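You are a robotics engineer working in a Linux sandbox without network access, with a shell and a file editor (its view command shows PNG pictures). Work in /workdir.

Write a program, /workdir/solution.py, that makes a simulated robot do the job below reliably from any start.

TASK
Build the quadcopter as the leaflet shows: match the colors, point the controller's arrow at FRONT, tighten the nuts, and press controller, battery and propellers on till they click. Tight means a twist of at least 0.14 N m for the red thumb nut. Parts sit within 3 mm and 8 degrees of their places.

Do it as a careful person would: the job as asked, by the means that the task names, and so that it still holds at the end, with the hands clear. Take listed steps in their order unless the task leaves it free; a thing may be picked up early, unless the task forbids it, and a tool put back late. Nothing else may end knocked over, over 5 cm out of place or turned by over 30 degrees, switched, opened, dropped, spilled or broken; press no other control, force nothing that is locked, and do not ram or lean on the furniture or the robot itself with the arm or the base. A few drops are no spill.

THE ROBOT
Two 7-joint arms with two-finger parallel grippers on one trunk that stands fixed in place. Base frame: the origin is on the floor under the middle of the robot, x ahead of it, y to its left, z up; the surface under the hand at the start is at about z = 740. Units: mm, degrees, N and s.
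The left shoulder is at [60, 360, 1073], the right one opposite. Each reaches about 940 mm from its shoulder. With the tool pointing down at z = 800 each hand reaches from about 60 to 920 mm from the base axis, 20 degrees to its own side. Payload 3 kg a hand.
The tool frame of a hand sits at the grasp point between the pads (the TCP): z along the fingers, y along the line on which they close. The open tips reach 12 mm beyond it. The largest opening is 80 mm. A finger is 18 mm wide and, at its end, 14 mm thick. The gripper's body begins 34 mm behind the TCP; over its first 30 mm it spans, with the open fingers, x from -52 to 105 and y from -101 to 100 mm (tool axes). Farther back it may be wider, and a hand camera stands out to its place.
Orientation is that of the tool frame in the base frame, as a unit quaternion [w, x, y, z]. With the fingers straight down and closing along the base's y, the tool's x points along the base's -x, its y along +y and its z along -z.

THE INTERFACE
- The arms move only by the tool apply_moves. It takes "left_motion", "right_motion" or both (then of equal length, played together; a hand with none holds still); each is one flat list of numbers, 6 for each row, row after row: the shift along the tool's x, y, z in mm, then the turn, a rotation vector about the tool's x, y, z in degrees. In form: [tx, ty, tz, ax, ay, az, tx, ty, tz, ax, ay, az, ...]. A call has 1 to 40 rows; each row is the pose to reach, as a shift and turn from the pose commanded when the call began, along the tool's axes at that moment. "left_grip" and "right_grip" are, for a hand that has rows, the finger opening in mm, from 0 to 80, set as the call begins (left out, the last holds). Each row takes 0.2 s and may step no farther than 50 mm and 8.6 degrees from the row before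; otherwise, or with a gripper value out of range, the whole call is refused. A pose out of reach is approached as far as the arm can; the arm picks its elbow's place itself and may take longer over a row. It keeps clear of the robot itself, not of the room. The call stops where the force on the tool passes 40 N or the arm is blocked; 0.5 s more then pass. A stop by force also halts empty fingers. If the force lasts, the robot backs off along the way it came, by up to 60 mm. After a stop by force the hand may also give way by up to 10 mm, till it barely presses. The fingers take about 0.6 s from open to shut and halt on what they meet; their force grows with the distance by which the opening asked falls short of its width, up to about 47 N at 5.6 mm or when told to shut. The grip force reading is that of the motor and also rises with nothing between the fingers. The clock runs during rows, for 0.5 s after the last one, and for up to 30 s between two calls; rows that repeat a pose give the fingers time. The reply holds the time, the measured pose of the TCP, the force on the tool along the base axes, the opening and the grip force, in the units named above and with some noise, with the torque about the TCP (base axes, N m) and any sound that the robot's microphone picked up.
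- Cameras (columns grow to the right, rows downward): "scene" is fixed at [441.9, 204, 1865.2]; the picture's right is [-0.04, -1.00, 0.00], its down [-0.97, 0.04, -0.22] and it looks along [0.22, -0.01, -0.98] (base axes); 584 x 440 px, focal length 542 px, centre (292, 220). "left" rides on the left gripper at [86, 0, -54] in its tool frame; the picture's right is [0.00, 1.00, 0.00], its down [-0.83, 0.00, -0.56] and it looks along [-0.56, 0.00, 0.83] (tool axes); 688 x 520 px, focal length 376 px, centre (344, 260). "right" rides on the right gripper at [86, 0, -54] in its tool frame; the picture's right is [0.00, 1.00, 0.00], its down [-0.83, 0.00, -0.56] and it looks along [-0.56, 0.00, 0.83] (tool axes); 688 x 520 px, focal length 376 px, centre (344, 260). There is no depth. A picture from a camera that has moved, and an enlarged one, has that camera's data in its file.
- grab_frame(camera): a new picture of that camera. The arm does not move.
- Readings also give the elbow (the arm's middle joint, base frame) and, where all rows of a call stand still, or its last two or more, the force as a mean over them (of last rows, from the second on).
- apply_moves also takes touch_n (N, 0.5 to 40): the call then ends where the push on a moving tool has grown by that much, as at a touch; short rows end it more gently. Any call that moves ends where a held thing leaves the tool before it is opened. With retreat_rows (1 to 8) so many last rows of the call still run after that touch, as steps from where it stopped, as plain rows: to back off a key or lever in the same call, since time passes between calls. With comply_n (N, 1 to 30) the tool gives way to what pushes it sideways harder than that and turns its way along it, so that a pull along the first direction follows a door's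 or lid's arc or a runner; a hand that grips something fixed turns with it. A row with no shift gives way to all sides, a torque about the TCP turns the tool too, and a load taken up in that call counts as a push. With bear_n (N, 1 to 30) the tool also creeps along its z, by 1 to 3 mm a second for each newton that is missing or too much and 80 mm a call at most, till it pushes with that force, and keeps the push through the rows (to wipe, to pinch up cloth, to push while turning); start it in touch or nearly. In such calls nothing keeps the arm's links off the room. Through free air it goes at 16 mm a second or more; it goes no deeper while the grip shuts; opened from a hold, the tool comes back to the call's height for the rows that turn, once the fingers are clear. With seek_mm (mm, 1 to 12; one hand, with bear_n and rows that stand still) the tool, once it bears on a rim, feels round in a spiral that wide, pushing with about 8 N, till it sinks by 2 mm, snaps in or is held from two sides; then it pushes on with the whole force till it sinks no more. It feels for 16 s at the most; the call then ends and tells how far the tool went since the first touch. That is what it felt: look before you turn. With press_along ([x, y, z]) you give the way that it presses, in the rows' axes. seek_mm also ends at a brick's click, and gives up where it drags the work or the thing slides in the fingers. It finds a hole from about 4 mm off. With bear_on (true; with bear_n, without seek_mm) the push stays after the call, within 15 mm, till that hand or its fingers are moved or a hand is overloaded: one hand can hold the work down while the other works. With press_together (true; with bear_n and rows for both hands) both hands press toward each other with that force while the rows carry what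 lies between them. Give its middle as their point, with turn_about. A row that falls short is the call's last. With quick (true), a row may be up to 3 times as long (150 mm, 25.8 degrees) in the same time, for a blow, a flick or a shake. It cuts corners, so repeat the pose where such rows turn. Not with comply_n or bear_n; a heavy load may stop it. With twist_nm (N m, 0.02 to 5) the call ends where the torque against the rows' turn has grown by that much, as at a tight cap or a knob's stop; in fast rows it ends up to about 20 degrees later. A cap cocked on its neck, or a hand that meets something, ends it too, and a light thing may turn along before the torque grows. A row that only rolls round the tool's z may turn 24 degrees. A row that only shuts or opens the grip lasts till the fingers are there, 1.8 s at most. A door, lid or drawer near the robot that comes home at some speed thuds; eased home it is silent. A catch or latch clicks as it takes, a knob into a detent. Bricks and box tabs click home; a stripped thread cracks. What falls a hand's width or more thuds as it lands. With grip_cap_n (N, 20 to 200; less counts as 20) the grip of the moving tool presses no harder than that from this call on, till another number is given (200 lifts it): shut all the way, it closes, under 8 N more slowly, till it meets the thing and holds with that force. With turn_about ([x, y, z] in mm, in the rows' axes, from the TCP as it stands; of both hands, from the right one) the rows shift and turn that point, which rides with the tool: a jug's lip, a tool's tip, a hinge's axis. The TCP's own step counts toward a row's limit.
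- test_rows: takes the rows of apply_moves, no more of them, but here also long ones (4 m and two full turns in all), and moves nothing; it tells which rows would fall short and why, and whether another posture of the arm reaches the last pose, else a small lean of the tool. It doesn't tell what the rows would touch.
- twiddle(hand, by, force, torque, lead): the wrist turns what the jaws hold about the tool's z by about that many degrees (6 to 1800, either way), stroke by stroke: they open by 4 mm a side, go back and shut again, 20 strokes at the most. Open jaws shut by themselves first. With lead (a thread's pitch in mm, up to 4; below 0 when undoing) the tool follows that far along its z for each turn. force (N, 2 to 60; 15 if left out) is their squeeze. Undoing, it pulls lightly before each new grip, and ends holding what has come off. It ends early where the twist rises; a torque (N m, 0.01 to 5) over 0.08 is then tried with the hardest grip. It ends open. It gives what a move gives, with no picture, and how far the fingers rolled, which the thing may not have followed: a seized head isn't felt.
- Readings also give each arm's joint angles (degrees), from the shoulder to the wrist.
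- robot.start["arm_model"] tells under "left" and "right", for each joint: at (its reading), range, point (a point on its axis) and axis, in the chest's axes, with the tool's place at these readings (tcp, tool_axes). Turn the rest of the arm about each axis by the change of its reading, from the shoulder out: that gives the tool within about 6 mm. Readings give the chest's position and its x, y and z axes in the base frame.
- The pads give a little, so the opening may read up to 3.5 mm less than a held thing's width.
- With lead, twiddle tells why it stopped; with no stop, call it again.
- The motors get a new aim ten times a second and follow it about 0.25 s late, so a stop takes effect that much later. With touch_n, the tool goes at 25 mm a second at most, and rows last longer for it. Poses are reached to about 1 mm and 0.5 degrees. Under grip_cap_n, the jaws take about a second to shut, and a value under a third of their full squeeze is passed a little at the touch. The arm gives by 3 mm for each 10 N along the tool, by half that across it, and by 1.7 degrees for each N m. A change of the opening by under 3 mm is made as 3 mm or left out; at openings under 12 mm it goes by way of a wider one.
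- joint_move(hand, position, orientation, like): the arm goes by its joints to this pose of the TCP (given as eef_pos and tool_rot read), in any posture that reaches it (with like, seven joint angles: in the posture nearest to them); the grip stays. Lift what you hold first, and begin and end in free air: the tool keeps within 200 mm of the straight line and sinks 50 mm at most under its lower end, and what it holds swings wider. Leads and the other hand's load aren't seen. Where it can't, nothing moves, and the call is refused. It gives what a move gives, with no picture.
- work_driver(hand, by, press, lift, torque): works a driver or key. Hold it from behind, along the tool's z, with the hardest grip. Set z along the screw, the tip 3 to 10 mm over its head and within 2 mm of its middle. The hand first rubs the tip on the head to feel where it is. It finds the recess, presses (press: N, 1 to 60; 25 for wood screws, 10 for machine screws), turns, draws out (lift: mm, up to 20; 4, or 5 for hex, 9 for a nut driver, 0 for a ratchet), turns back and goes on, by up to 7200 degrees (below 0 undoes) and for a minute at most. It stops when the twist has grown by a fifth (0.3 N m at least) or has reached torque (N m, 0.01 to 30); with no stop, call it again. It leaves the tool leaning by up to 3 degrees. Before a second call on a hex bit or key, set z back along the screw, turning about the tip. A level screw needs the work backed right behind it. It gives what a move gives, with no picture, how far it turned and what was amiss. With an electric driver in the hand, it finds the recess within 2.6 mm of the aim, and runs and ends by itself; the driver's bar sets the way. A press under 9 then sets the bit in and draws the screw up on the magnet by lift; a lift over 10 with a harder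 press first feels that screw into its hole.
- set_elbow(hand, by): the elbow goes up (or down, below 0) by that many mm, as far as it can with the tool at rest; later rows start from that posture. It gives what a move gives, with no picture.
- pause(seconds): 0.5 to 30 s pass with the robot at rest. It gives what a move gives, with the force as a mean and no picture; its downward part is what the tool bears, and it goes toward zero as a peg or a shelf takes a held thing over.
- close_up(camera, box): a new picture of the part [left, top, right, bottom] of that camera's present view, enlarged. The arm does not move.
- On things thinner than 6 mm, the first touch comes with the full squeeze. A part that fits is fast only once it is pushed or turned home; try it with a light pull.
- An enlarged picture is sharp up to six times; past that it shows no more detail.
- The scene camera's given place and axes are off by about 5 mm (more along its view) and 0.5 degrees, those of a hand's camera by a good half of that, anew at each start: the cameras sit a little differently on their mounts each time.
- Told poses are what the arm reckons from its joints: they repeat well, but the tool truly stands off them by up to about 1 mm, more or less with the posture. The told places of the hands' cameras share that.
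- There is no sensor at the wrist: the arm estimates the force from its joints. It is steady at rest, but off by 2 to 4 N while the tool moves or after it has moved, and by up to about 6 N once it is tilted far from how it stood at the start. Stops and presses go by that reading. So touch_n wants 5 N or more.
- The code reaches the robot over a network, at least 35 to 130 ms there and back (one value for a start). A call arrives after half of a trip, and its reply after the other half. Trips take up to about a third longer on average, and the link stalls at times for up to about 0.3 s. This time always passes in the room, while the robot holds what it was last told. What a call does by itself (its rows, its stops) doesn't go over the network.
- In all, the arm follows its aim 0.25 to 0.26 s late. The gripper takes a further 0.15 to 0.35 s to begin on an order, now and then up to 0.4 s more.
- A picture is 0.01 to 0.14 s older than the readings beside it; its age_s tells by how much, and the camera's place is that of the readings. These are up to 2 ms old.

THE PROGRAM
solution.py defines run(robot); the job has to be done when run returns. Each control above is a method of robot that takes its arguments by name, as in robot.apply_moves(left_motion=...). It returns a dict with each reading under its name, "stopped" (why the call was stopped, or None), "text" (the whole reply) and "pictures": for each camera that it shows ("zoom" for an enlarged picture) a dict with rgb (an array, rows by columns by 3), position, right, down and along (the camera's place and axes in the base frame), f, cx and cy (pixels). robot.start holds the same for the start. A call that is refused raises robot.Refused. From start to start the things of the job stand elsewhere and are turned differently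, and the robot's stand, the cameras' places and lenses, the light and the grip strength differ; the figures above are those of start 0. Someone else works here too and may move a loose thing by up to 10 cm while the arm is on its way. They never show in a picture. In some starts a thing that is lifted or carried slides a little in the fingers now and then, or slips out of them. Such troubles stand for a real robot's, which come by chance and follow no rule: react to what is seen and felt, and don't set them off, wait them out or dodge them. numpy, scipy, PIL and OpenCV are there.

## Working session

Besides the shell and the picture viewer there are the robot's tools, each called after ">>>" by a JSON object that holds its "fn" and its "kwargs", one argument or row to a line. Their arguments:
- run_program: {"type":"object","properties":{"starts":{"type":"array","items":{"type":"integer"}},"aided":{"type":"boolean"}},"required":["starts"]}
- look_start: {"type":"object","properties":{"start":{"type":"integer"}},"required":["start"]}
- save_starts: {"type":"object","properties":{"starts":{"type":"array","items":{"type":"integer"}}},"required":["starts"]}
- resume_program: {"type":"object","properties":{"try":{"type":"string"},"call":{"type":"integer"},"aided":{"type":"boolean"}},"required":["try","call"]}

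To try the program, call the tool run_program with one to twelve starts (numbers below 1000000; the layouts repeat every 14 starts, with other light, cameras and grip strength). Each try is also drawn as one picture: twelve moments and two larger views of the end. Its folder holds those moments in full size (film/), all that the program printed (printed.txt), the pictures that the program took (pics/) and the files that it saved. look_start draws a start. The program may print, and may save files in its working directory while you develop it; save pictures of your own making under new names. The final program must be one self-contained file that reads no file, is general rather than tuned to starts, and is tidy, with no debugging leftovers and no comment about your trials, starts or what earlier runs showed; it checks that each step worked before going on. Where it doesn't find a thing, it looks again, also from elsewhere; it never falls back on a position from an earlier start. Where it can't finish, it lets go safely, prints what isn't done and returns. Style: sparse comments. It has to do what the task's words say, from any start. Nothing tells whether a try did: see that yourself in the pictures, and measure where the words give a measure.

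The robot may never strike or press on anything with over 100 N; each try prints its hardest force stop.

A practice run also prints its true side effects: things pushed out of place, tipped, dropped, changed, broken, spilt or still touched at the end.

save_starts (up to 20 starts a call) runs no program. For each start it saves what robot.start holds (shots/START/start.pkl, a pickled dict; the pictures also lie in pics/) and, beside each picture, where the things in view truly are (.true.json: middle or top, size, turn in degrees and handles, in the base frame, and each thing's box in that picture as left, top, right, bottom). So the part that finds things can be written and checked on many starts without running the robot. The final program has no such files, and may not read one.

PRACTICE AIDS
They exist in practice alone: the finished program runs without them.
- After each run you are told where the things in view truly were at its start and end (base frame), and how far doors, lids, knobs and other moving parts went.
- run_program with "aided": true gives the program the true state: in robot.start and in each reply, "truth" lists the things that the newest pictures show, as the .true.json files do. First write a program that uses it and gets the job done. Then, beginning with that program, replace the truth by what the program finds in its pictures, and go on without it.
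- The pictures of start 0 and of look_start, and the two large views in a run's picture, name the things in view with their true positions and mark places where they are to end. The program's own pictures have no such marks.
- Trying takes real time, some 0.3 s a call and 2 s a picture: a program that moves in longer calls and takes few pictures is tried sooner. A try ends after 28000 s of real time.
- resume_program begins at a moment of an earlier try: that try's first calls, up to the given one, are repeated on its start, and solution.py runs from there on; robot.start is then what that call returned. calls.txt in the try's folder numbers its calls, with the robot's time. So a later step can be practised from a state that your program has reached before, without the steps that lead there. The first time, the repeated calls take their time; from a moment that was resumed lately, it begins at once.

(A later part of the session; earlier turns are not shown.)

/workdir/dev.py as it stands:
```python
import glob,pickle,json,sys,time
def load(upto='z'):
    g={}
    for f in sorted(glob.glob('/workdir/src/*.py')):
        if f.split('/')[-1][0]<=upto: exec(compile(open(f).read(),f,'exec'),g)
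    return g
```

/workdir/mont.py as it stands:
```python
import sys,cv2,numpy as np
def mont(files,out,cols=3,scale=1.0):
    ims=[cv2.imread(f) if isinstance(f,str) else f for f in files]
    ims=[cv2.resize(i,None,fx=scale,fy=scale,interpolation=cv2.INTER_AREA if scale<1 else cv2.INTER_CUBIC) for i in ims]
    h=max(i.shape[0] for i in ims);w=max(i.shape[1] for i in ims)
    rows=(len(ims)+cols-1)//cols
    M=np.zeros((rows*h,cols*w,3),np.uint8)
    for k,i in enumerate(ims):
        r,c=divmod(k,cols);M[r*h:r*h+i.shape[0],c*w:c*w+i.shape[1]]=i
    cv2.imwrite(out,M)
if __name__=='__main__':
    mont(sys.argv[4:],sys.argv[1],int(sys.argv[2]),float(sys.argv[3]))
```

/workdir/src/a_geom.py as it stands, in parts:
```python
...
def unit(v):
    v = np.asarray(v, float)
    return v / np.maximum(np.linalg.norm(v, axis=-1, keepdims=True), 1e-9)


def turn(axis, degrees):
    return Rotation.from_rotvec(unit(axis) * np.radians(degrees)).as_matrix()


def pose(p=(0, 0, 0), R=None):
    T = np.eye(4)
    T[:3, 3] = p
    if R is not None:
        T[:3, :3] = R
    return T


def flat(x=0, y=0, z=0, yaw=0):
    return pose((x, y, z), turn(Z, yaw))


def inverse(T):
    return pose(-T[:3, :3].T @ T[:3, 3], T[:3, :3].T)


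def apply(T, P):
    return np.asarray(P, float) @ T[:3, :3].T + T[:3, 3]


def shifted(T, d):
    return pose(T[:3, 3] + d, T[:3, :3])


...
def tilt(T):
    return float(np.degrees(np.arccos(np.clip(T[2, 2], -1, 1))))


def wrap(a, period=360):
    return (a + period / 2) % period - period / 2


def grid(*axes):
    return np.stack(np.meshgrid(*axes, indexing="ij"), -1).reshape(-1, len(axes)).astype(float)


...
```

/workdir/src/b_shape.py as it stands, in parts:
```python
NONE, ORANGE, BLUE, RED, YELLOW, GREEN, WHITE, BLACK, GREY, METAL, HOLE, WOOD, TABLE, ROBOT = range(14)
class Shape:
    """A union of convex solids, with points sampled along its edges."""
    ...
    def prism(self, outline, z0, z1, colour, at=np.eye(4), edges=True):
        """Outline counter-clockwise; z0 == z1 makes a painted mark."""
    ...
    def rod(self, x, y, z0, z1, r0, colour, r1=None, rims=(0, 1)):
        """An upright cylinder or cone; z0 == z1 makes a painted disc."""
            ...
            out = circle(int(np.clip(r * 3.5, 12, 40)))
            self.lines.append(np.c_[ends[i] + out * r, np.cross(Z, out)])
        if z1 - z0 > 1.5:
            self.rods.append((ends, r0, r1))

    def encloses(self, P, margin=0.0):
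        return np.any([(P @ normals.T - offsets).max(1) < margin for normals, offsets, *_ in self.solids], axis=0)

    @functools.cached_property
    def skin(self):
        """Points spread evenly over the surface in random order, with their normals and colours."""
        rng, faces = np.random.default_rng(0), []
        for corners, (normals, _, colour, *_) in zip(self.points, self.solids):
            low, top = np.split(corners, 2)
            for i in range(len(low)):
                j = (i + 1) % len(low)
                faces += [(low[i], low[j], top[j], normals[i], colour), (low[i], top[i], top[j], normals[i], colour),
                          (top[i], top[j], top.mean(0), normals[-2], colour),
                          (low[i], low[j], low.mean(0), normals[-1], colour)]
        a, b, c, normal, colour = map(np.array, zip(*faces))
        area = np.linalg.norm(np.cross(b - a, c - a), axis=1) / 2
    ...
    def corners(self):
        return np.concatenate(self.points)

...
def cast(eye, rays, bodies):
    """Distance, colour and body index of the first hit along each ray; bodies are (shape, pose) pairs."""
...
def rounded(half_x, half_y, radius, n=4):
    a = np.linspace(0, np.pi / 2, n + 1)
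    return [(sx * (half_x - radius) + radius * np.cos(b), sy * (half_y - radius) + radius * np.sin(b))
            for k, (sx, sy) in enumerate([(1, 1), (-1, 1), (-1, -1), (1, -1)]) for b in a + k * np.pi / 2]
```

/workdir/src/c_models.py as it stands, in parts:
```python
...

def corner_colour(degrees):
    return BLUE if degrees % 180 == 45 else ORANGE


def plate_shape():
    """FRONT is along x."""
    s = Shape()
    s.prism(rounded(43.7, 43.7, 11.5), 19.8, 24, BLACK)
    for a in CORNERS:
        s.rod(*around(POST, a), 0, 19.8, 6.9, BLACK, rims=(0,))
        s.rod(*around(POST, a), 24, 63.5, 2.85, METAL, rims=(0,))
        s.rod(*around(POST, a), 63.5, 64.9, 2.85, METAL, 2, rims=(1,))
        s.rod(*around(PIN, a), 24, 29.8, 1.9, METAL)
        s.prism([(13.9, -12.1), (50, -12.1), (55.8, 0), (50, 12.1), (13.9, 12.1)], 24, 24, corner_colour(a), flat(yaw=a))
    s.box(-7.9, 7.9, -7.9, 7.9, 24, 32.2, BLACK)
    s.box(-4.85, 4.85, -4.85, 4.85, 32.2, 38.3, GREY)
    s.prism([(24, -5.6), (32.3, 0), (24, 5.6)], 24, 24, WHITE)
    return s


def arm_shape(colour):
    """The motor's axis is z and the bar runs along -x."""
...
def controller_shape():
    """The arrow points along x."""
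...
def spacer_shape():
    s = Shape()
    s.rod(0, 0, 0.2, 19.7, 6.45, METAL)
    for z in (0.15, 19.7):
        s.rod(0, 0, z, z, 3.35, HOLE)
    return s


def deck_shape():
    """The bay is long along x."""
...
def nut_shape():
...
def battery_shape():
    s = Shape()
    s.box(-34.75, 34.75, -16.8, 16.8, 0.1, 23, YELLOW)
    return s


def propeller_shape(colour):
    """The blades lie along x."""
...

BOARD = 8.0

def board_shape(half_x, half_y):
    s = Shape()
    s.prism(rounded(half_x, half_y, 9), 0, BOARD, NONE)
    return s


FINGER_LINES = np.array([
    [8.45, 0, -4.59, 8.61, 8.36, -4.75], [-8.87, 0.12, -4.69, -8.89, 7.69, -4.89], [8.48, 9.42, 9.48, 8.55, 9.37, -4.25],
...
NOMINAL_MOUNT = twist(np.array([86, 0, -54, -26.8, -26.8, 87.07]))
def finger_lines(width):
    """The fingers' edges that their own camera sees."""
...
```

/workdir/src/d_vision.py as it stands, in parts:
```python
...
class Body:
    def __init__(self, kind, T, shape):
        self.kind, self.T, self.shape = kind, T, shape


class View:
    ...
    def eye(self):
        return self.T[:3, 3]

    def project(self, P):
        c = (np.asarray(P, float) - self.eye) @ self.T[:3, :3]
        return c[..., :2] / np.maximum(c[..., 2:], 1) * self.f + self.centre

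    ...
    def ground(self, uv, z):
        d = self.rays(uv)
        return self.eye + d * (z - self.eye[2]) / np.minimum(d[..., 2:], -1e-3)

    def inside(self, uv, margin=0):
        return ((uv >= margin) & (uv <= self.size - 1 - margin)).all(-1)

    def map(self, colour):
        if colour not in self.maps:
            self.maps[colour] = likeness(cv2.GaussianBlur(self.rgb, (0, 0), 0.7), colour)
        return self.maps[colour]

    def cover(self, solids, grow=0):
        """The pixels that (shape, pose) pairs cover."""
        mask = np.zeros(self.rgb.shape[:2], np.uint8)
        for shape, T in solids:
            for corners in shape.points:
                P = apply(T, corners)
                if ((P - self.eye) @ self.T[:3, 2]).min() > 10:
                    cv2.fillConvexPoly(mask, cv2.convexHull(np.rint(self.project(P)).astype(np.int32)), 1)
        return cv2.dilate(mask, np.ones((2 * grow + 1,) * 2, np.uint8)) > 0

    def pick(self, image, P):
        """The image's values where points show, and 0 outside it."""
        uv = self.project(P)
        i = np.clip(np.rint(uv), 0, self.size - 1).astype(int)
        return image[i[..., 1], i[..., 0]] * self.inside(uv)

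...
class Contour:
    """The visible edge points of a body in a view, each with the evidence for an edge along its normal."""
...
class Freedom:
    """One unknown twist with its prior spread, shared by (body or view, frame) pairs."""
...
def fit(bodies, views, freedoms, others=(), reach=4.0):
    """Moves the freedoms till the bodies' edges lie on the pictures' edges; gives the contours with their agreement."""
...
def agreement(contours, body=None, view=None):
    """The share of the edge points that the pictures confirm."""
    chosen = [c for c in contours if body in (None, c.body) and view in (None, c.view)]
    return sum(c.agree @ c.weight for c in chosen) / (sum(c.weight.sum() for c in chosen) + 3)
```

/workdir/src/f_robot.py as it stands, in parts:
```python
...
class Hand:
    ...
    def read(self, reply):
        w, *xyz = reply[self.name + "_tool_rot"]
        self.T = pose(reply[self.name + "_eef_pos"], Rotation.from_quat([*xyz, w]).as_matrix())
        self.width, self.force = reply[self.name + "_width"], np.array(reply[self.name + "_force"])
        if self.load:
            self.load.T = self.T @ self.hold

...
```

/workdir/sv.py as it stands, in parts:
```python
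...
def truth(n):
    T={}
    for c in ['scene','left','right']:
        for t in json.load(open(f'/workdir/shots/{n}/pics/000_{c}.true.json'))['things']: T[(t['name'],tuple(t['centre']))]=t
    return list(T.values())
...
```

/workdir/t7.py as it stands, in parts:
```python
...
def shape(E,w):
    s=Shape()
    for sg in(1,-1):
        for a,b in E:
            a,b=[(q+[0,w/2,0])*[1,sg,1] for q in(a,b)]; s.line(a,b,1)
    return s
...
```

View /workdir/v/a.png

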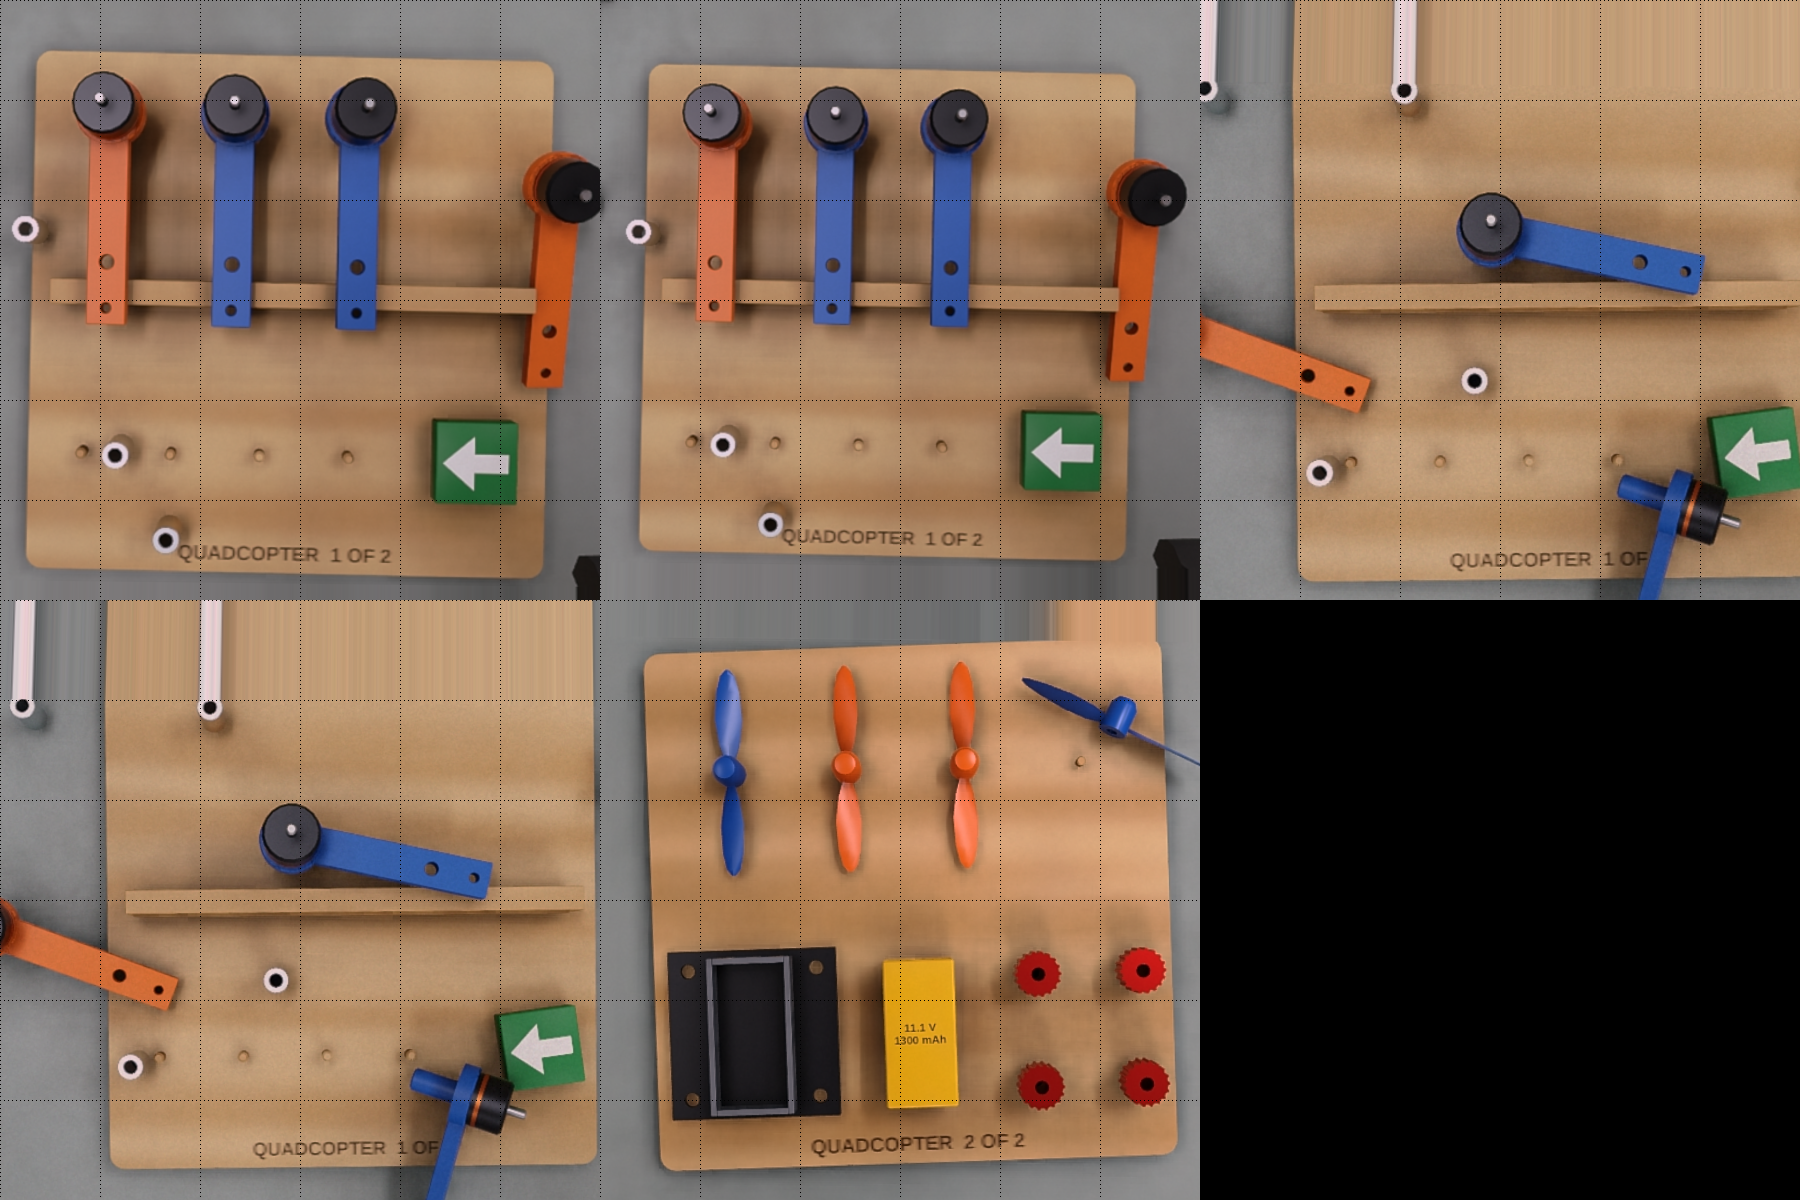

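```bash
cd /workdir && python3 - <<'E'
s=open('src/c_models.py').read()
old=s[s.index("BOARD = 8.0"):s.index("FINGER_LINES =")]
s=s.replace(old,'''def board_shape(rack):
    s = Shape()
    s.prism(rounded(129.7, 129.7, 9), 0, 8, WOOD)
    for x, y in [(-70, 102 - 44 * i) if rack else (70, 87 - 58 * i) for i in range(4)]:
        s.rod(x, y, 8, 17, 2.7, WOOD, rims=())
    if rack:
        s.box(4.5, 15.5, -114.5, 114.5, 8, 32, WOOD)
    return s


class Kind:
    """A sort of part: its telling colour, how many there are, the ways it rests and the turns that leave it alike."""

    def __init__(self, name, shape, colour, count, rests, period=360):
        self.name, self.shape, self.colour, self.count, self.period = name, shape, colour, count, period
        self.rests = [turn(Y, pitch) @ turn(X, roll) for roll, pitch in rests]


COLOUR_NAMES = {BLUE: "blue", ORANGE: "orange"}
ARM_RESTS = [(0, 0), (0, -14), (97, -4), (-97, -4), (125, -10), (-125, -10), (70, -8), (-70, -8), (180, -15)]
PLATE = Kind("plate", plate_shape(BLUE, ORANGE), BLUE, 1, [(0, 0)])
ARMS = {c: Kind(f"{name} arm", arm_shape(c), c, 2, ARM_RESTS) for c, name in COLOUR_NAMES.items()}
CONTROLLER = Kind("controller", controller_shape(), GREEN, 1, [(0, 0), (90, 0), (-90, 0), (0, 90), (0, -90), (180, 0)])
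SPACER = Kind("spacer", spacer_shape(), METAL, 4, [(0, 0), (90, 0)], 15)
DECK = Kind("deck", deck_shape(), METAL, 1, [(0, 0)], 180)
NUT = Kind("nut", nut_shape(), RED, 4, [(0, 0), (90, 0), (180, 0)], 15)
BATTERY = Kind("battery", battery_shape(), YELLOW, 1, [(0, 0), (90, 0)], 180)
PROPELLERS = {c: Kind(f"{name} propeller", propeller_shape(c), c, 2, [(0, 0), (90, 0), (180, 0)], 180)
              for c, name in COLOUR_NAMES.items()}
KINDS = [PLATE, *ARMS.values(), CONTROLLER, BATTERY, NUT, *PROPELLERS.values(), DECK, SPACER]

''')
s=s.replace('''def corner_colour(degrees):
    return BLUE if degrees % 180 == 45 else ORANGE


def plate_shape():
    """FRONT is along x."""''','''def plate_shape(front_left, front_right):
    """FRONT is along x."""''')
s=s.replace('''        s.prism([(13.9, -12.1), (50, -12.1), (55.8, 0), (50, 12.1), (13.9, 12.1)], 24, 24, corner_colour(a), flat(yaw=a))
''','''        s.prism([(13.9, -12.1), (50, -12.1), (55.8, 0), (50, 12.1), (13.9, 12.1)], 24, 24,
                front_left if a % 180 == 45 else front_right, flat(yaw=a))
''')
open('src/c_models.py','w').write(s)
s=open('src/d_vision.py').read()
s=s.replace('''    def __init__(self, kind, T, shape):
        self.kind, self.T, self.shape = kind, T, shape
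''','''    def __init__(self, shape, T, kind=None):
        self.shape, self.T, self.kind = shape, T, kind

    @property
    def middle(self):
        return apply(self.T, (self.shape.corners.min(0) + self.shape.corners.max(0)) / 2)

    @property
    def cloud(self):
        return apply(self.T, self.shape.cloud)
''')
s=s.replace('''    def cover(self, solids, grow=0):''','''    @functools.cached_property
    def blocked(self):
        return self.cover(self.blockers, 2)

    def cover(self, solids, grow=0):''')
open('src/d_vision.py','w').write(s)
E
cat > src/e_detect.py <<'E'
def find_mount(views, width):
    """The camera's pose in the tool frame, from views of its own fingers."""
    for view in views:
        view.T, view.blockers = NOMINAL_MOUNT, []
    fingers = Body(finger_lines(width), np.eye(4))
    freedom = Freedom([3, 3, 6, 0.25, 0.25, 0.25], [(view, NOMINAL_MOUNT) for view in views])
    for reach in (12, 3):
        contours = fit([fingers], views, [freedom], reach=reach)
    return views[0].T, agreement(contours)


def find_tint(views):
    """Gains that turn the commonest pale colour, the table's, into grey."""
    rgb = np.concatenate([cv2.blur(view.rgb, (3, 3))[::3, ::3].reshape(-1, 3) for view in views])
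    rgb = rgb[rgb.min(1) > 60]
    chroma = np.log(rgb[:, 1:2] / rgb)
    middle = np.zeros(3)
    for radius in (0.3, 0.2, 0.1, 0.06, 0.04):
        middle = np.median(chroma[np.abs(chroma - middle).max(1) < radius], axis=0)
    return np.exp(middle)


def loosen(body, shift, lean, yaw=None, rise=None):
    """The freedom of a body about its middle, in base axes."""
    return Freedom([shift, shift, shift if rise is None else rise, lean, lean, lean if yaw is None else yaw],
                   [(body, pose(body.middle))])


def nearest(views, P, count=3):
    """The views that show a point largest."""
    shown = [v for v in views if v.pick(~v.blocked, P)]
    return sorted(shown, key=lambda v: np.linalg.norm(P - v.eye) ** 2 / v.f)[:count]


class Finder:
    """Finds parts as patches of their colours in several views, leaving out what is known already."""

    def __init__(self, views, table, known):
        self.views, self.table, self.known = views, table, []
        self.taken = {view: view.blocked.copy() for view in views}
        self.rng = np.random.default_rng(0)
        for body in known:
            self.accept(body)

    def accept(self, body):
        self.known.append(body)
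        for view in self.views:
            self.taken[view] |= view.cover([(body.shape, body.T)], 2)

    def seeds(self, kind):
        """Views with the pixels of patches that may be such a part, the nearest first."""
        seeds, area = [], np.sum(kind.shape.skin[2] == kind.colour) * 10 if kind is not DECK else 20000
        for view in self.views:
            mask = view.map(kind.colour) > 0.5
            if kind.colour == METAL:
                mask = ndimage.binary_opening(mask, np.ones((3, 3)))
            if kind is SPACER:
                mask |= cv2.morphologyEx(view.rgb[..., 0], cv2.MORPH_BLACKHAT, np.ones((9, 9))) > 100
            labels, _ = ndimage.label(mask & ~self.taken[view])
            for i, box in enumerate(ndimage.find_objects(labels)):
                uv = np.argwhere(labels[box] == i + 1)[:, ::-1] + [box[1].start, box[0].start]
                P = view.ground(uv.mean(0), self.table.z + 20)
                far = np.linalg.norm(P - view.eye) / view.f
                size = len(uv) * far ** 2
                if area * (0.003 if kind is SPACER else 0.03) < size < area * 1.5 and self.table.depth(P) > -40:
                    seeds.append((far, view, uv, P))
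        return [seed[1:] for seed in sorted(seeds, key=lambda seed: seed[0])]

    def scorer(self, shape, views):
        """A function that tells how much of the right colours poses cover."""
        P, normal, colour = (a[:220] for a in shape.skin)
        colour = np.where(np.isin(colour, (BLACK, GREY, HOLE)), METAL, colour)
        colours, layer = np.unique(colour, return_inverse=True)
        gains = [np.array([cv2.GaussianBlur(np.where(self.taken[v], -0.05, v.map(c) - 0.4).astype(np.float32), (0, 0), 1)
                           for c in colours]) for v in views]

        def score(R, t):
            points, normals, total = P @ R.transpose(0, 2, 1) + t[:, None], normal @ R.transpose(0, 2, 1), 0
            for view, gain in zip(views, gains):
                uv = view.project(points)
                i = np.clip(np.rint(uv), 0, view.size - 1).astype(int)
                facing = np.maximum((normals * unit(view.eye - t)[:, None]).sum(-1), 0)
                total += (gain[layer, i[..., 1], i[..., 0]] * facing * view.inside(uv)).mean(1) / len(views)
            low = points[..., 2].min(1) - self.table.z
            return total - 0.003 * np.maximum(-2 - low, 0) - 0.0003 * np.maximum(low - 12, 0)
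        return score

    def guesses(self, kind, view, uv, views):
        """The best poses of different attitudes for a patch."""
        rng, score, n = self.rng, self.scorer(kind.shape, views), 1500
        rest = rng.integers(len(kind.rests), size=n)
        R = Rotation.from_rotvec(rng.uniform(0, 2 * np.pi, (n, 1)) * Z).as_matrix() @ np.array(kind.rests)[rest]
        P, _, colour = kind.shape.skin
        P = P[(colour == kind.colour) | (kind.colour == METAL)]
        anchor = np.where(rng.random((n, 1)) < 0.5, P[rng.integers(len(P), size=n)], P.mean(0))
        pixel = np.where(np.all(anchor == P.mean(0), 1)[:, None], uv.mean(0), uv[rng.integers(len(uv), size=n)])
        anchor = np.einsum("nij,nj->ni", R, anchor)
        z = self.table.z + rng.choice([0, 8, 24], n, p=[0.45, 0.45, 0.1]) - (R[:, 2] @ kind.shape.corners.T).min(1)
        t = view.ground(pixel, (z + anchor[:, 2])[:, None]) - anchor
        first, found = score(R, t), []
        size = np.ptp(kind.shape.corners, axis=0)
        lean = 0.3 if len(kind.rests) == 1 else 1.0
        for k in sorted(set(rest), key=lambda k: -first[rest == k].max())[:4]:
            top = np.argsort(np.where(rest == k, -first, np.inf))[:8]
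            Rk, tk = R[top], t[top]
            for spread in (1, 0.8, 0.6, 0.4, 0.3, 0.2):
                i = rng.integers(len(Rk), size=120)
                spin = Rotation.from_rotvec(rng.normal(size=(120, 3)) * spread * [0.1 * lean, 0.1 * lean, 0.15]).as_matrix()
                arm = Rk[i] @ P.mean(0)
                shift = rng.normal(size=(120, 3)) * spread * min(5, size.max() / 6) + arm - np.einsum("nij,nj->ni", spin, arm)
                Rk, tk = np.r_[Rk, spin @ Rk[i]], np.r_[tk, tk[i] + shift]
                value = score(Rk, tk)
                top = np.argsort(-value)[:8]
                Rk, tk = Rk[top], tk[top]
            found.append((value.max(), pose(tk[0], Rk[0])))
        best = max(value for value, _ in found)
        return [T for value, T in found if value > max(0.015, 0.75 * best)]

    def settle(self, kind, T, views):
        """A body fitted from this pose, with its quality."""
        body = Body(kind.shape, T, kind)
        lean = 3 if len(kind.rests) == 1 else 8
        for reach, share in ((6, 1), (2.5, 0.4)):
            contours = fit([body], views, [loosen(body, 3 * share, lean * share, 6 * share)], self.near(body), reach)
        body.quality = agreement(contours) * np.sqrt(colour_match(body, views, self.near(body)))
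        return body

    def near(self, body):
        return [b for b in self.known if np.linalg.norm(b.middle - body.middle) < 130]

    def find(self, kind, count):
        found, tried = [], []
        for view, uv, P in self.seeds(kind):
            if len(found) == count:
                break
            if self.taken[view][uv[:, 1], uv[:, 0]].mean() > 0.5 or sum(np.linalg.norm(P - Q) < 12 for Q in tried) > 1:
                continue
            tried.append(P)
            views = nearest(self.views, P)
            poses = self.guesses(kind, view, uv, views) if views else []
            best = max((self.settle(kind, T, views) for T in poses), key=lambda b: b.quality, default=None)
            if best and DEBUG: print('   ', kind.name, best.middle.round(), round(tilt(best.T)), round(best.quality, 2), len(poses))
            if best and best.quality > 0.5:
                found.append(best)
                self.accept(best)
        return found


def colour_match(body, views, others):
    """The share of a body's visible coloured surface that shows its colour."""
    P, _, colour = (a[:500] for a in body.shape.skin)
    P, scene, match = apply(body.T, P), [(b.shape, b.T) for b in [body] + others], []
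    for view in views:
        span = np.linalg.norm(P - view.eye, axis=1)
        seen = view.inside(view.project(P)) & (cast(view.eye, unit(P - view.eye), scene + view.blockers)[0] > span - 0.5)
        for c in set(colour[seen]) & set(range(ORANGE, WHITE + 1)):
            match.append(view.pick(view.map(c), P[seen & (colour == c)]))
    return float(np.concatenate(match).mean()) if match else 1.0


class Table:
    """The table's outline, the boards on it and the heights of whatever else stands there."""

    CELL, ORIGIN, CELLS = 3.0, np.array([400.0, -840.0]), (260, 600)

    def __init__(self, views, z):
        self.z = z
        self.xy = (self.ORIGIN + self.CELL * grid(*map(np.arange, self.CELLS))).reshape(*self.CELLS, 2)
        bare, wood = self.votes(views, TABLE, 0) > 0.4, self.votes(views, WOOD, 8) > 0.5
        labels, _ = ndimage.label(ndimage.binary_opening(bare, np.ones((5, 5))))
        sizes = np.bincount(labels.ravel())
        hull = cv2.convexHull(np.argwhere((labels > 0) & (sizes[labels] > 4000))[:, ::-1].astype(np.int32))
        top = cv2.fillConvexPoly(np.zeros(self.CELLS, np.uint8), hull, 1) > 0
        self.inset = (ndimage.distance_transform_edt(top) - ndimage.distance_transform_edt(~top)) * self.CELL
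        self.boards = []
        labels, _ = ndimage.label(ndimage.binary_closing(ndimage.binary_opening(wood & top, np.ones((3, 3))), np.ones((9, 9))))
        for i in np.flatnonzero(np.bincount(labels.ravel())[1:] > 3000) + 1:
            centre, _, yaw = cv2.minAreaRect(self.xy[labels == i].astype(np.float32))
            self.boards.append(self.board(views, flat(*centre, z, wrap(yaw, 90))))
        self.clutter = np.zeros((0, 3))

    def votes(self, views, colour, height):
        P = np.dstack([self.xy, np.full(self.CELLS, self.z + height)])
        seen = sum(v.pick(~v.blocked, P) * 1.0 for v in views)
        return sum(v.pick(v.map(colour) * ~v.blocked, P) for v in views) / np.maximum(seen, 1)

    @staticmethod
    def board(views, T):
        board = Body(board_shape(True), T)
        views = nearest(views, T[:3, 3])
        for reach in (8, 3):
            contours = fit([board], views, [loosen(board, reach / 2, 0.1, reach / 4, 0.5)], reach=reach)
        rail = np.concatenate([c.agree[c.P[:, 2] > T[2, 3] + 28] for c in contours])
        if DEBUG: print('board', board.T[:3, 3].round(1), agreement(contours), rail.mean())
        board.shape = board_shape(rail.mean() > 0.3)
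        return board

    def cell(self, P):
        i = np.clip(np.rint((P[..., :2] - self.ORIGIN) / self.CELL), 0, np.subtract(self.CELLS, 1)).astype(int)
        return i[..., 0], i[..., 1]

    def depth(self, P):
        """How far points lie inside the table's outline."""
        return self.inset[self.cell(P)]
DEBUG=0
E
cat > t13.py <<'E'
import dev,sv,time,sys,pickle
g=dev.load();globals().update(g)
from mont import mont
g['DEBUG']=int(sys.argv[1])
def draw(v,bodies):
    im=sv.bgr(v.rgb*0.9)
    for b in bodies:
        c=Contour(b,v,bodies,1)
        for u in c.uv if c.count else []: im[int(round(u[1])),int(round(u[0]))]=(255,0,255)
    return im
a=[]
for n in map(int,sys.argv[2:]):
    t0=time.time();V=sv.views(g,n); tb=Table(V,740.); F=Finder(V,tb,[]); T=sv.truth(n); out=[]
    for k in KINDS:
        f=F.find(k,k.count)
        s=''
        for b in f:
            t=min(T,key=lambda t:np.linalg.norm(t['centre']-b.middle)); e=np.linalg.norm(t['centre']-b.middle)
            s+=f" {b.quality:.2f}/"+(f"{e:.0f}/{tilt(b.T)-t['tilt']:.0f}" if e<15 else f"?{tilt(b.T):.0f}")
        out.append(k.name[:8]+s+(' MISSING' if len(f)<k.count else ''))
    print(n,round(time.time()-t0),' | '.join(out),flush=True)
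    a+=[draw(V[i],F.known+tb.boards) for i in (1,4)]
mont(a,'v/a.png',2,1.3)
E
python3 t13.py 1 9
```

```text
board [ 736.1 -336.7  738.4] 0.8308038401008819 0.35044906
board [764.9 286.3 739. ] 0.8301034915640659 0.9444069
    plate [732.  45. 771.] 0 0.73 1
    blue arm [ 801. -250.  749.] 75 0.14 2
    blue arm [817. 315. 777.] 1 0.66 3
    blue arm [690. 401. 768.] 14 0.7 3
    orange arm [ 813. -316.  745.] 81 0.16 2
    orange arm [ 786. -367.  751.] 108 0.14 2
    orange arm [867. 375. 764.] 19 0.72 2
    orange arm [ 818. -374.  746.] 71 0.14 2
    orange arm [ 787. -367.  753.] 109 0.14 2
    orange arm [ 817. -374.  748.] 71 0.15 2
    orange arm [ 797. -310.  747.] 82 0.15 1
    orange arm [916. 174. 758.] 91 0.35 4
    orange arm [922. 181. 752.] 90 0.74 4
    controller [695. 194. 751.] 2 0.7 1
    battery [ 674. -337.  758.] 5 0.84 2
    nut [ 705. -462.  754.] 8 0.8 2
    nut [ 697. -395.  756.] 8 0.76 2
    nut [ 639. -442.  755.] 8 0.82 2
    nut [ 642. -392.  756.] 5 0.86 2
    blue propeller [ 810. -254.  754.] 1 0.8 2
    blue propeller [ 775. -456.  759.] 87 0.28 1
    blue propeller [ 776. -457.  752.] 88 0.29 1
    blue propeller [ 777. -459.  755.] 86 0.29 1
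    orange propeller [ 806. -312.  746.] 180 0.72 2
    orange propeller [ 802. -370.  746.] 179 0.76 2
    deck [ 679. -253.  752.] 0 0.6 1
    spacer [ 784. -469.  748.] 14 0.51 1
    spacer [ 778. -479.  763.] 21 0.53 2
    spacer [685. 287. 758.] 1 0.95 2
    spacer [ 787. -450.  754.] 78 0.6 2
9 16 plate 0.73/2/0 | blue arm 0.66/2/1 0.70/1/0 | orange a 0.72/2/-0 0.74/2/-0 | controll 0.70/?2 | battery 0.84/?5 | nut 0.80/5/8 0.76/3/8 0.82/?8 0.86/3/5 | blue pro 0.80/3/1 MISSING | orange p 0.72/11/180 0.76/11/179 | deck 0.60/2/0 | spacer 0.51/?14 0.53/?21 0.95/2/1 0.60/?78
```

```bash
cd /workdir && python3 - <<'E'
s=open('src/c_models.py').read()
old=s[s.index("ARM_RESTS ="):s.index("KINDS = ")]
s=s.replace(old,'''ARM_RESTS = [(0, -14), (97, -4), (-97, -4), (125, -10), (-125, -10), (70, -8), (-70, -8), (180, -15)]
PLATE = Kind("plate", plate_shape(BLUE, ORANGE), BLUE, 1, [])
ARMS = {c: Kind(f"{name} arm", arm_shape(c), c, 2, ARM_RESTS) for c, name in COLOUR_NAMES.items()}
CONTROLLER = Kind("controller", controller_shape(), GREEN, 1, [(9, 0), (90, 0), (-90, 0), (0, 90), (0, -90), (180, 0)])
SPACER = Kind("spacer", spacer_shape(), METAL, 4, [(90, 0)], 15)
DECK = Kind("deck", deck_shape(), METAL, 1, [(6, 0)], 180)
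NUT = Kind("nut", nut_shape(), RED, 4, [(75, 0), (180, 0)], 15)
BATTERY = Kind("battery", battery_shape(), YELLOW, 1, [(9, 0), (90, 0)], 180)
PROPELLERS = {c: Kind(f"{name} propeller", propeller_shape(c), c, 2, [(90, 0), (180, 7)], 180)
              for c, name in COLOUR_NAMES.items()}
''')
s=s.replace("for roll, pitch in rests]","for roll, pitch in [(0, 0)] + rests]")
s=s.replace("the ways it rests and the turns","its ways to rest besides upright and the turn").replace("that leave it alike","that leaves it alike")
open('src/c_models.py','w').write(s)
s=open('src/e_detect.py').read()
s=s.replace("        lean = 0.3 if len(kind.rests) == 1 else 1.0\n","")
s=s.replace("[0.1 * lean, 0.1 * lean, 0.15]","[0.1 * (k > 0), 0.1 * (k > 0), 0.15]")
old=s[s.index("    def settle("):s.index("class Table:")]
s=s.replace(old,'''    def near(self, body):
        return [b for b in self.known if np.linalg.norm(b.middle - body.middle) < 130]

    def find(self, kind, count):
        found, doubtful, tried = [], [], []
        for view, uv, P in self.seeds(kind):
            if len(found) == count:
                break
            if self.taken[view][uv[:, 1], uv[:, 0]].mean() > 0.5 or sum(np.linalg.norm(P - Q) < 12 for Q in tried) > 1:
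                continue
            tried.append(P)
            views = nearest(self.views, P)
            bodies = [Body(kind.shape, T, kind) for T in (self.guesses(kind, view, uv, views) if views else [])]
            for body in bodies:
                refine(body, views, self.near(body), self.table.z)
            if bodies:
                best = max(bodies, key=lambda b: b.quality)
                if DEBUG: print('   ', kind.name, best.middle.round(), [(round(tilt(b.T)), round(b.quality, 2)) for b in bodies])
                (found if best.quality > SURE[kind is SPACER] else doubtful).append(best)
                if best in found:
                    self.accept(best)
        for body in sorted(doubtful, key=lambda b: -b.quality):
            apart = not any(b.shape.encloses(apply(inverse(b.T), body.cloud[::4]), 1).mean() > 0.15 for b in self.near(body))
            if len(found) < count and body.quality > LIKELY[kind is SPACER] and apart:
                found.append(body)
                self.accept(body)
        return found


SURE, LIKELY = (0.62, 0.85), (0.42, 0.62)


def refine(body, views, others, floor, reach=6.0):
    """Fits a loose part as it rests on the table or a board, and rates the fit."""
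    upright = tilt(body.T) < 0.5
    for share in (1, 0.35):
        low = apply(body.T, body.shape.corners)[:, 2].min() - floor
        gap = low - (8 if low > 4 else 0)
        resting = share < 1 and abs(gap) < 4
        if resting:
            sight = unit(np.mean([view.eye for view in views], axis=0) - body.middle)
            body.T = shifted(body.T, -gap * sight / max(sight[2], 0.5))
        shift, lean = share * reach / 2, share * reach * 1.3
        freedom = loosen(body, shift, 0.05 if upright else lean, lean, 0.5 if resting else shift)
        contours = fit([body], views, [freedom], others, max(reach * share, 2.1))
    body.quality = agreement(contours) * np.sqrt(colour_match(body, views, others)) + 0.05 * upright - 0.05 * (not resting)
    return body.quality


def colour_match(body, views, others):
    """The share of a body's visible coloured surface that shows its colour."""
    P, normal, colour = (a[:500] for a in body.shape.skin)
    P, normal = apply(body.T, P), normal @ body.T[:3, :3].T
    scene, match, total = [(b.shape, b.T) for b in [body] + others], 1e-6, 1e-6
    for view in views:
        rays, span = unit(P - view.eye), np.linalg.norm(P - view.eye, axis=1)
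        seen = view.inside(view.project(P)) & (cast(view.eye, rays, scene + view.blockers)[0] > span - 0.5)
        weight = seen * np.maximum(-(rays * normal).sum(1), 0)
        for c in set(colour[seen]) & set(range(ORANGE, WHITE + 1)):
            match += view.pick(view.map(c), P) @ (weight * (colour == c))
            total += weight[colour == c].sum()
    return match / total


''')
s=s.replace("rail.mean() > 0.3","rail.mean() > 0.65")
open('src/e_detect.py','w').write(s)
E
python3 t13.py 1 9
```

```text
board [ 736.1 -336.7  738.4] 0.8308038401008819 0.35044906
board [764.9 286.3 739. ] 0.8301034915640659 0.9444069
    plate [732.  45. 771.] [(0, np.float64(0.76))]
    blue arm [ 794. -251.  757.] [(79, np.float64(0.15)), (79, np.float64(0.1))]
    blue arm [817. 315. 777.] [(0, np.float64(0.76)), (28, np.float64(0.43)), (178, np.float64(0.21))]
    blue arm [690. 401. 768.] [(139, np.float64(0.42)), (97, np.float64(0.32)), (14, np.float64(0.72))]
    orange arm [ 812. -315.  745.] [(81, np.float64(0.14)), (61, np.float64(0.1))]
    orange arm [ 787. -367.  753.] [(108, np.float64(0.1)), (86, np.float64(0.08))]
    orange arm [867. 375. 764.] [(104, np.float64(0.22)), (19, np.float64(0.73))]
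    orange arm [ 818. -374.  746.] [(90, np.float64(0.08)), (71, np.float64(0.11))]
    orange arm [ 792. -370.  756.] [(89, np.float64(0.12)), (109, np.float64(0.1))]
    orange arm [ 815. -371.  754.] [(80, np.float64(0.15)), (70, np.float64(0.11))]
    orange arm [ 797. -310.  750.] [(84, np.float64(0.09))]
    orange arm [918. 175. 755.] [(91, np.float64(0.35)), (91, np.float64(0.33)), (165, np.float64(0.15)), (115, np.float64(0.3))]
    orange arm [921. 181. 753.] [(89, np.float64(0.73)), (149, np.float64(0.33)), (89, np.float64(0.32)), (91, np.float64(0.34))]
    controller [695. 194. 754.] [(2, np.float64(0.7)), (0, np.float64(0.77))]
    battery [ 674. -336.  759.] [(0, np.float64(0.86)), (4, np.float64(0.82)), (74, np.float64(0.67))]
    nut [ 705. -460.  758.] [(179, np.float64(0.67)), (0, np.float64(0.93))]
    nut [ 696. -394.  758.] [(171, np.float64(0.52)), (0, np.float64(0.89))]
    nut [ 640. -441.  758.] [(175, np.float64(0.65)), (0, np.float64(0.89))]
    nut [ 643. -391.  758.] [(169, np.float64(0.55)), (0, np.float64(0.91))]
    blue propeller [ 810. -254.  755.] [(0, np.float64(0.83)), (179, np.float64(0.73))]
    blue propeller [ 777. -455.  756.] [(89, np.float64(0.38))]
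    blue propeller [ 777. -458.  749.] [(87, np.float64(0.34))]
    blue propeller [ 777. -455.  749.] [(88, np.float64(0.34))]
    orange propeller [ 806. -312.  755.] [(179, np.float64(0.68)), (0, np.float64(0.78))]
    orange propeller [ 802. -370.  755.] [(0, np.float64(0.81)), (179, np.float64(0.7))]
    deck [ 680. -253.  753.] [(0, np.float64(0.63)), (2, np.float64(0.57))]
    spacer [ 781. -493.  749.] [(105, np.float64(0.44))]
    spacer [ 782. -478.  750.] [(113, np.float64(0.63)), (0, np.float64(0.53))]
    spacer [ 777. -463.  750.] [(0, np.float64(0.56))]
    spacer [685. 286. 758.] [(0, np.float64(1.0)), (121, np.float64(0.54))]
    spacer [ 775. -458.  758.] [(0, np.float64(0.57)), (108, np.float64(0.47))]
    spacer [727.   9. 749.] [(112, np.float64(0.57))]
    spacer [ 784. -458.  750.] [(0, np.float64(0.64))]
    spacer [726.   9. 749.] [(111, np.float64(0.53))]
    spacer [724.   9. 750.] [(113, np.float64(0.52))]
    spacer [747.  11. 750.] [(115, np.float64(0.52))]
    spacer [724.   9. 749.] [(111, np.float64(0.46))]
    spacer [625. 324. 748.] [(78, np.float64(0.62))]
    spacer [ 798. -409.  758.] [(0, np.float64(0.55))]
    spacer [660. 354. 758.] [(0, np.float64(1.01)), (124, np.float64(0.61))]
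    spacer [787. 429. 750.] [(0, np.float64(0.96))]
    spacer [653. 416. 756.] [(98, np.float64(0.61))]
    spacer [ 784. -640.  773.] [(95, np.float64(0.5))]
    spacer [ 798. -411.  758.] [(0, np.float64(0.53)), (106, np.float64(0.5))]
    spacer [ 784. -640.  772.] [(92, np.float64(0.46))]
    spacer [ 821. -647.  750.] [(0, np.float64(0.62))]
    spacer [905. 328. 748.] [(76, np.float64(0.53))]
    spacer [872. 442. 750.] [(108, np.float64(0.52)), (0, np.float64(0.69))]
    spacer [905. 346. 748.] [(76, np.float64(0.58))]
    spacer [905. 348. 748.] [(80, np.float64(0.49))]
    spacer [ 825. -649.  750.] [(0, np.float64(0.55)), (120, np.float64(0.58))]
    spacer [904. 375. 748.] [(99, np.float64(0.4))]
    spacer [904. 221. 749.] [(72, np.float64(0.82))]
    spacer [ 787. -464.  750.] [(0, np.float64(0.52)), (116, np.float64(0.53))]
    spacer [904. 221. 749.] [(72, np.float64(0.85))]
    spacer [905. 220. 749.] [(70, np.float64(0.76))]
    spacer [882. 432. 750.] [(0, np.float64(0.54)), (114, np.float64(0.55))]
    spacer [ 837. -643.  758.] [(112, np.float64(0.51)), (0, np.float64(0.56))]
    spacer [914. 138. 748.] [(98, np.float64(0.48))]
    spacer [938. 551. 749.] [(109, np.float64(0.62))]
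    spacer [ 602. -649.  748.] [(103, np.float64(0.53))]
    spacer [ 861. -649.  748.] [(99, np.float64(0.46))]
    spacer [932. 493. 746.] [(122, np.float64(0.57))]
    spacer [ 603. -649.  747.] [(94, np.float64(0.45))]
    spacer [540. -82. 750.] [(0, np.float64(0.43)), (113, np.float64(0.57))]
    spacer [872. 438. 750.] [(105, np.float64(0.44)), (0, np.float64(0.56))]
    spacer [916. 196. 748.] [(100, np.float64(0.46))]
    spacer [921. 155. 749.] [(105, np.float64(0.41))]
    spacer [726.  80. 750.] [(114, np.float64(0.52))]
    spacer [932. 480. 757.] [(104, np.float64(0.58))]
    spacer [511.  17. 750.] [(0, np.float64(0.5)), (60, np.float64(0.46))]
    spacer [943. 443. 747.] [(85, np.float64(0.53))]
    spacer [708.  78. 748.] [(102, np.float64(0.58))]
    spacer [923. 151. 744.] [(111, np.float64(0.42))]
    spacer [963. 118. 750.] [(0, np.float64(0.59)), (49, np.float64(0.55))]
    spacer [963. 114. 750.] [(0, np.float64(0.57)), (116, np.float64(0.51))]
    spacer [975. 103. 751.] [(0, np.float64(0.56)), (128, np.float64(0.58))]
    spacer [963. 100. 758.] [(0, np.float64(0.55)), (113, np.float64(0.52))]
    spacer [941. 443. 749.] [(67, np.float64(0.76))]
    spacer [965. 429. 745.] [(107, np.float64(0.53))]
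    spacer [948. 432. 757.] [(105, np.float64(0.67)), (0, np.float64(0.58))]
    spacer [980. 422. 743.] [(106, np.float64(0.47))]
    spacer [901. 276. 757.] [(72, np.float64(0.63))]
    spacer [984.  40. 749.] [(109, np.float64(0.49))]
    spacer [932. 492. 750.] [(113, np.float64(0.53))]
    spacer [978.  59. 749.] [(111, np.float64(0.57)), (0, np.float64(0.56))]
    spacer [966. 102. 750.] [(0, np.float64(0.62)), (116, np.float64(0.57))]
    spacer [715.   9. 748.] [(78, np.float64(0.52))]
    spacer [924. 513. 750.] [(121, np.float64(0.57))]
    spacer [712.   7. 748.] [(100, np.float64(0.45))]
    spacer [1007.  400.  748.] [(0, np.float64(0.38)), (98, np.float64(0.49))]
    spacer [936. 545. 749.] [(111, np.float64(0.52))]
    spacer [905. 202. 749.] [(110, np.float64(0.69))]
    spacer [912. 176. 766.] [(96, np.float64(0.25))]
    spacer [ 793. -405.  758.] [(0, np.float64(0.56))]
    spacer [ 834. -647.  750.] [(0, np.float64(0.5))]
    spacer [ 837. -637.  759.] [(129, np.float64(0.55))]
    spacer [884. 434. 749.] [(110, np.float64(0.44))]
    spacer [ 601. -649.  748.] [(98, np.float64(0.48))]
    spacer [874. 436. 750.] [(106, np.float64(0.44)), (0, np.float64(0.63))]
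    spacer [963. 428. 749.] [(107, np.float64(0.62))]
    spacer [1043. -227.  749.] [(110, np.float64(0.57))]
    spacer [979. 422. 743.] [(102, np.float64(0.48))]
    spacer [969.  91. 750.] [(0, np.float64(0.63)), (122, np.float64(0.51))]
9 31 plate 0.76/2/0 | blue arm 0.76/2/0 0.72/1/0 | orange a 0.73/2/-0 0.73/1/-1 | controll 0.77/?0 | battery 0.86/?0 | nut 0.93/2/0 0.89/1/0 0.89/?0 0.91/1/0 | blue pro 0.83/2/0 MISSING | orange p 0.78/2/0 0.81/2/0 | deck 0.63/1/0 | spacer 1.00/2/0 1.01/1/0 0.96/1/0 0.76/?67
```

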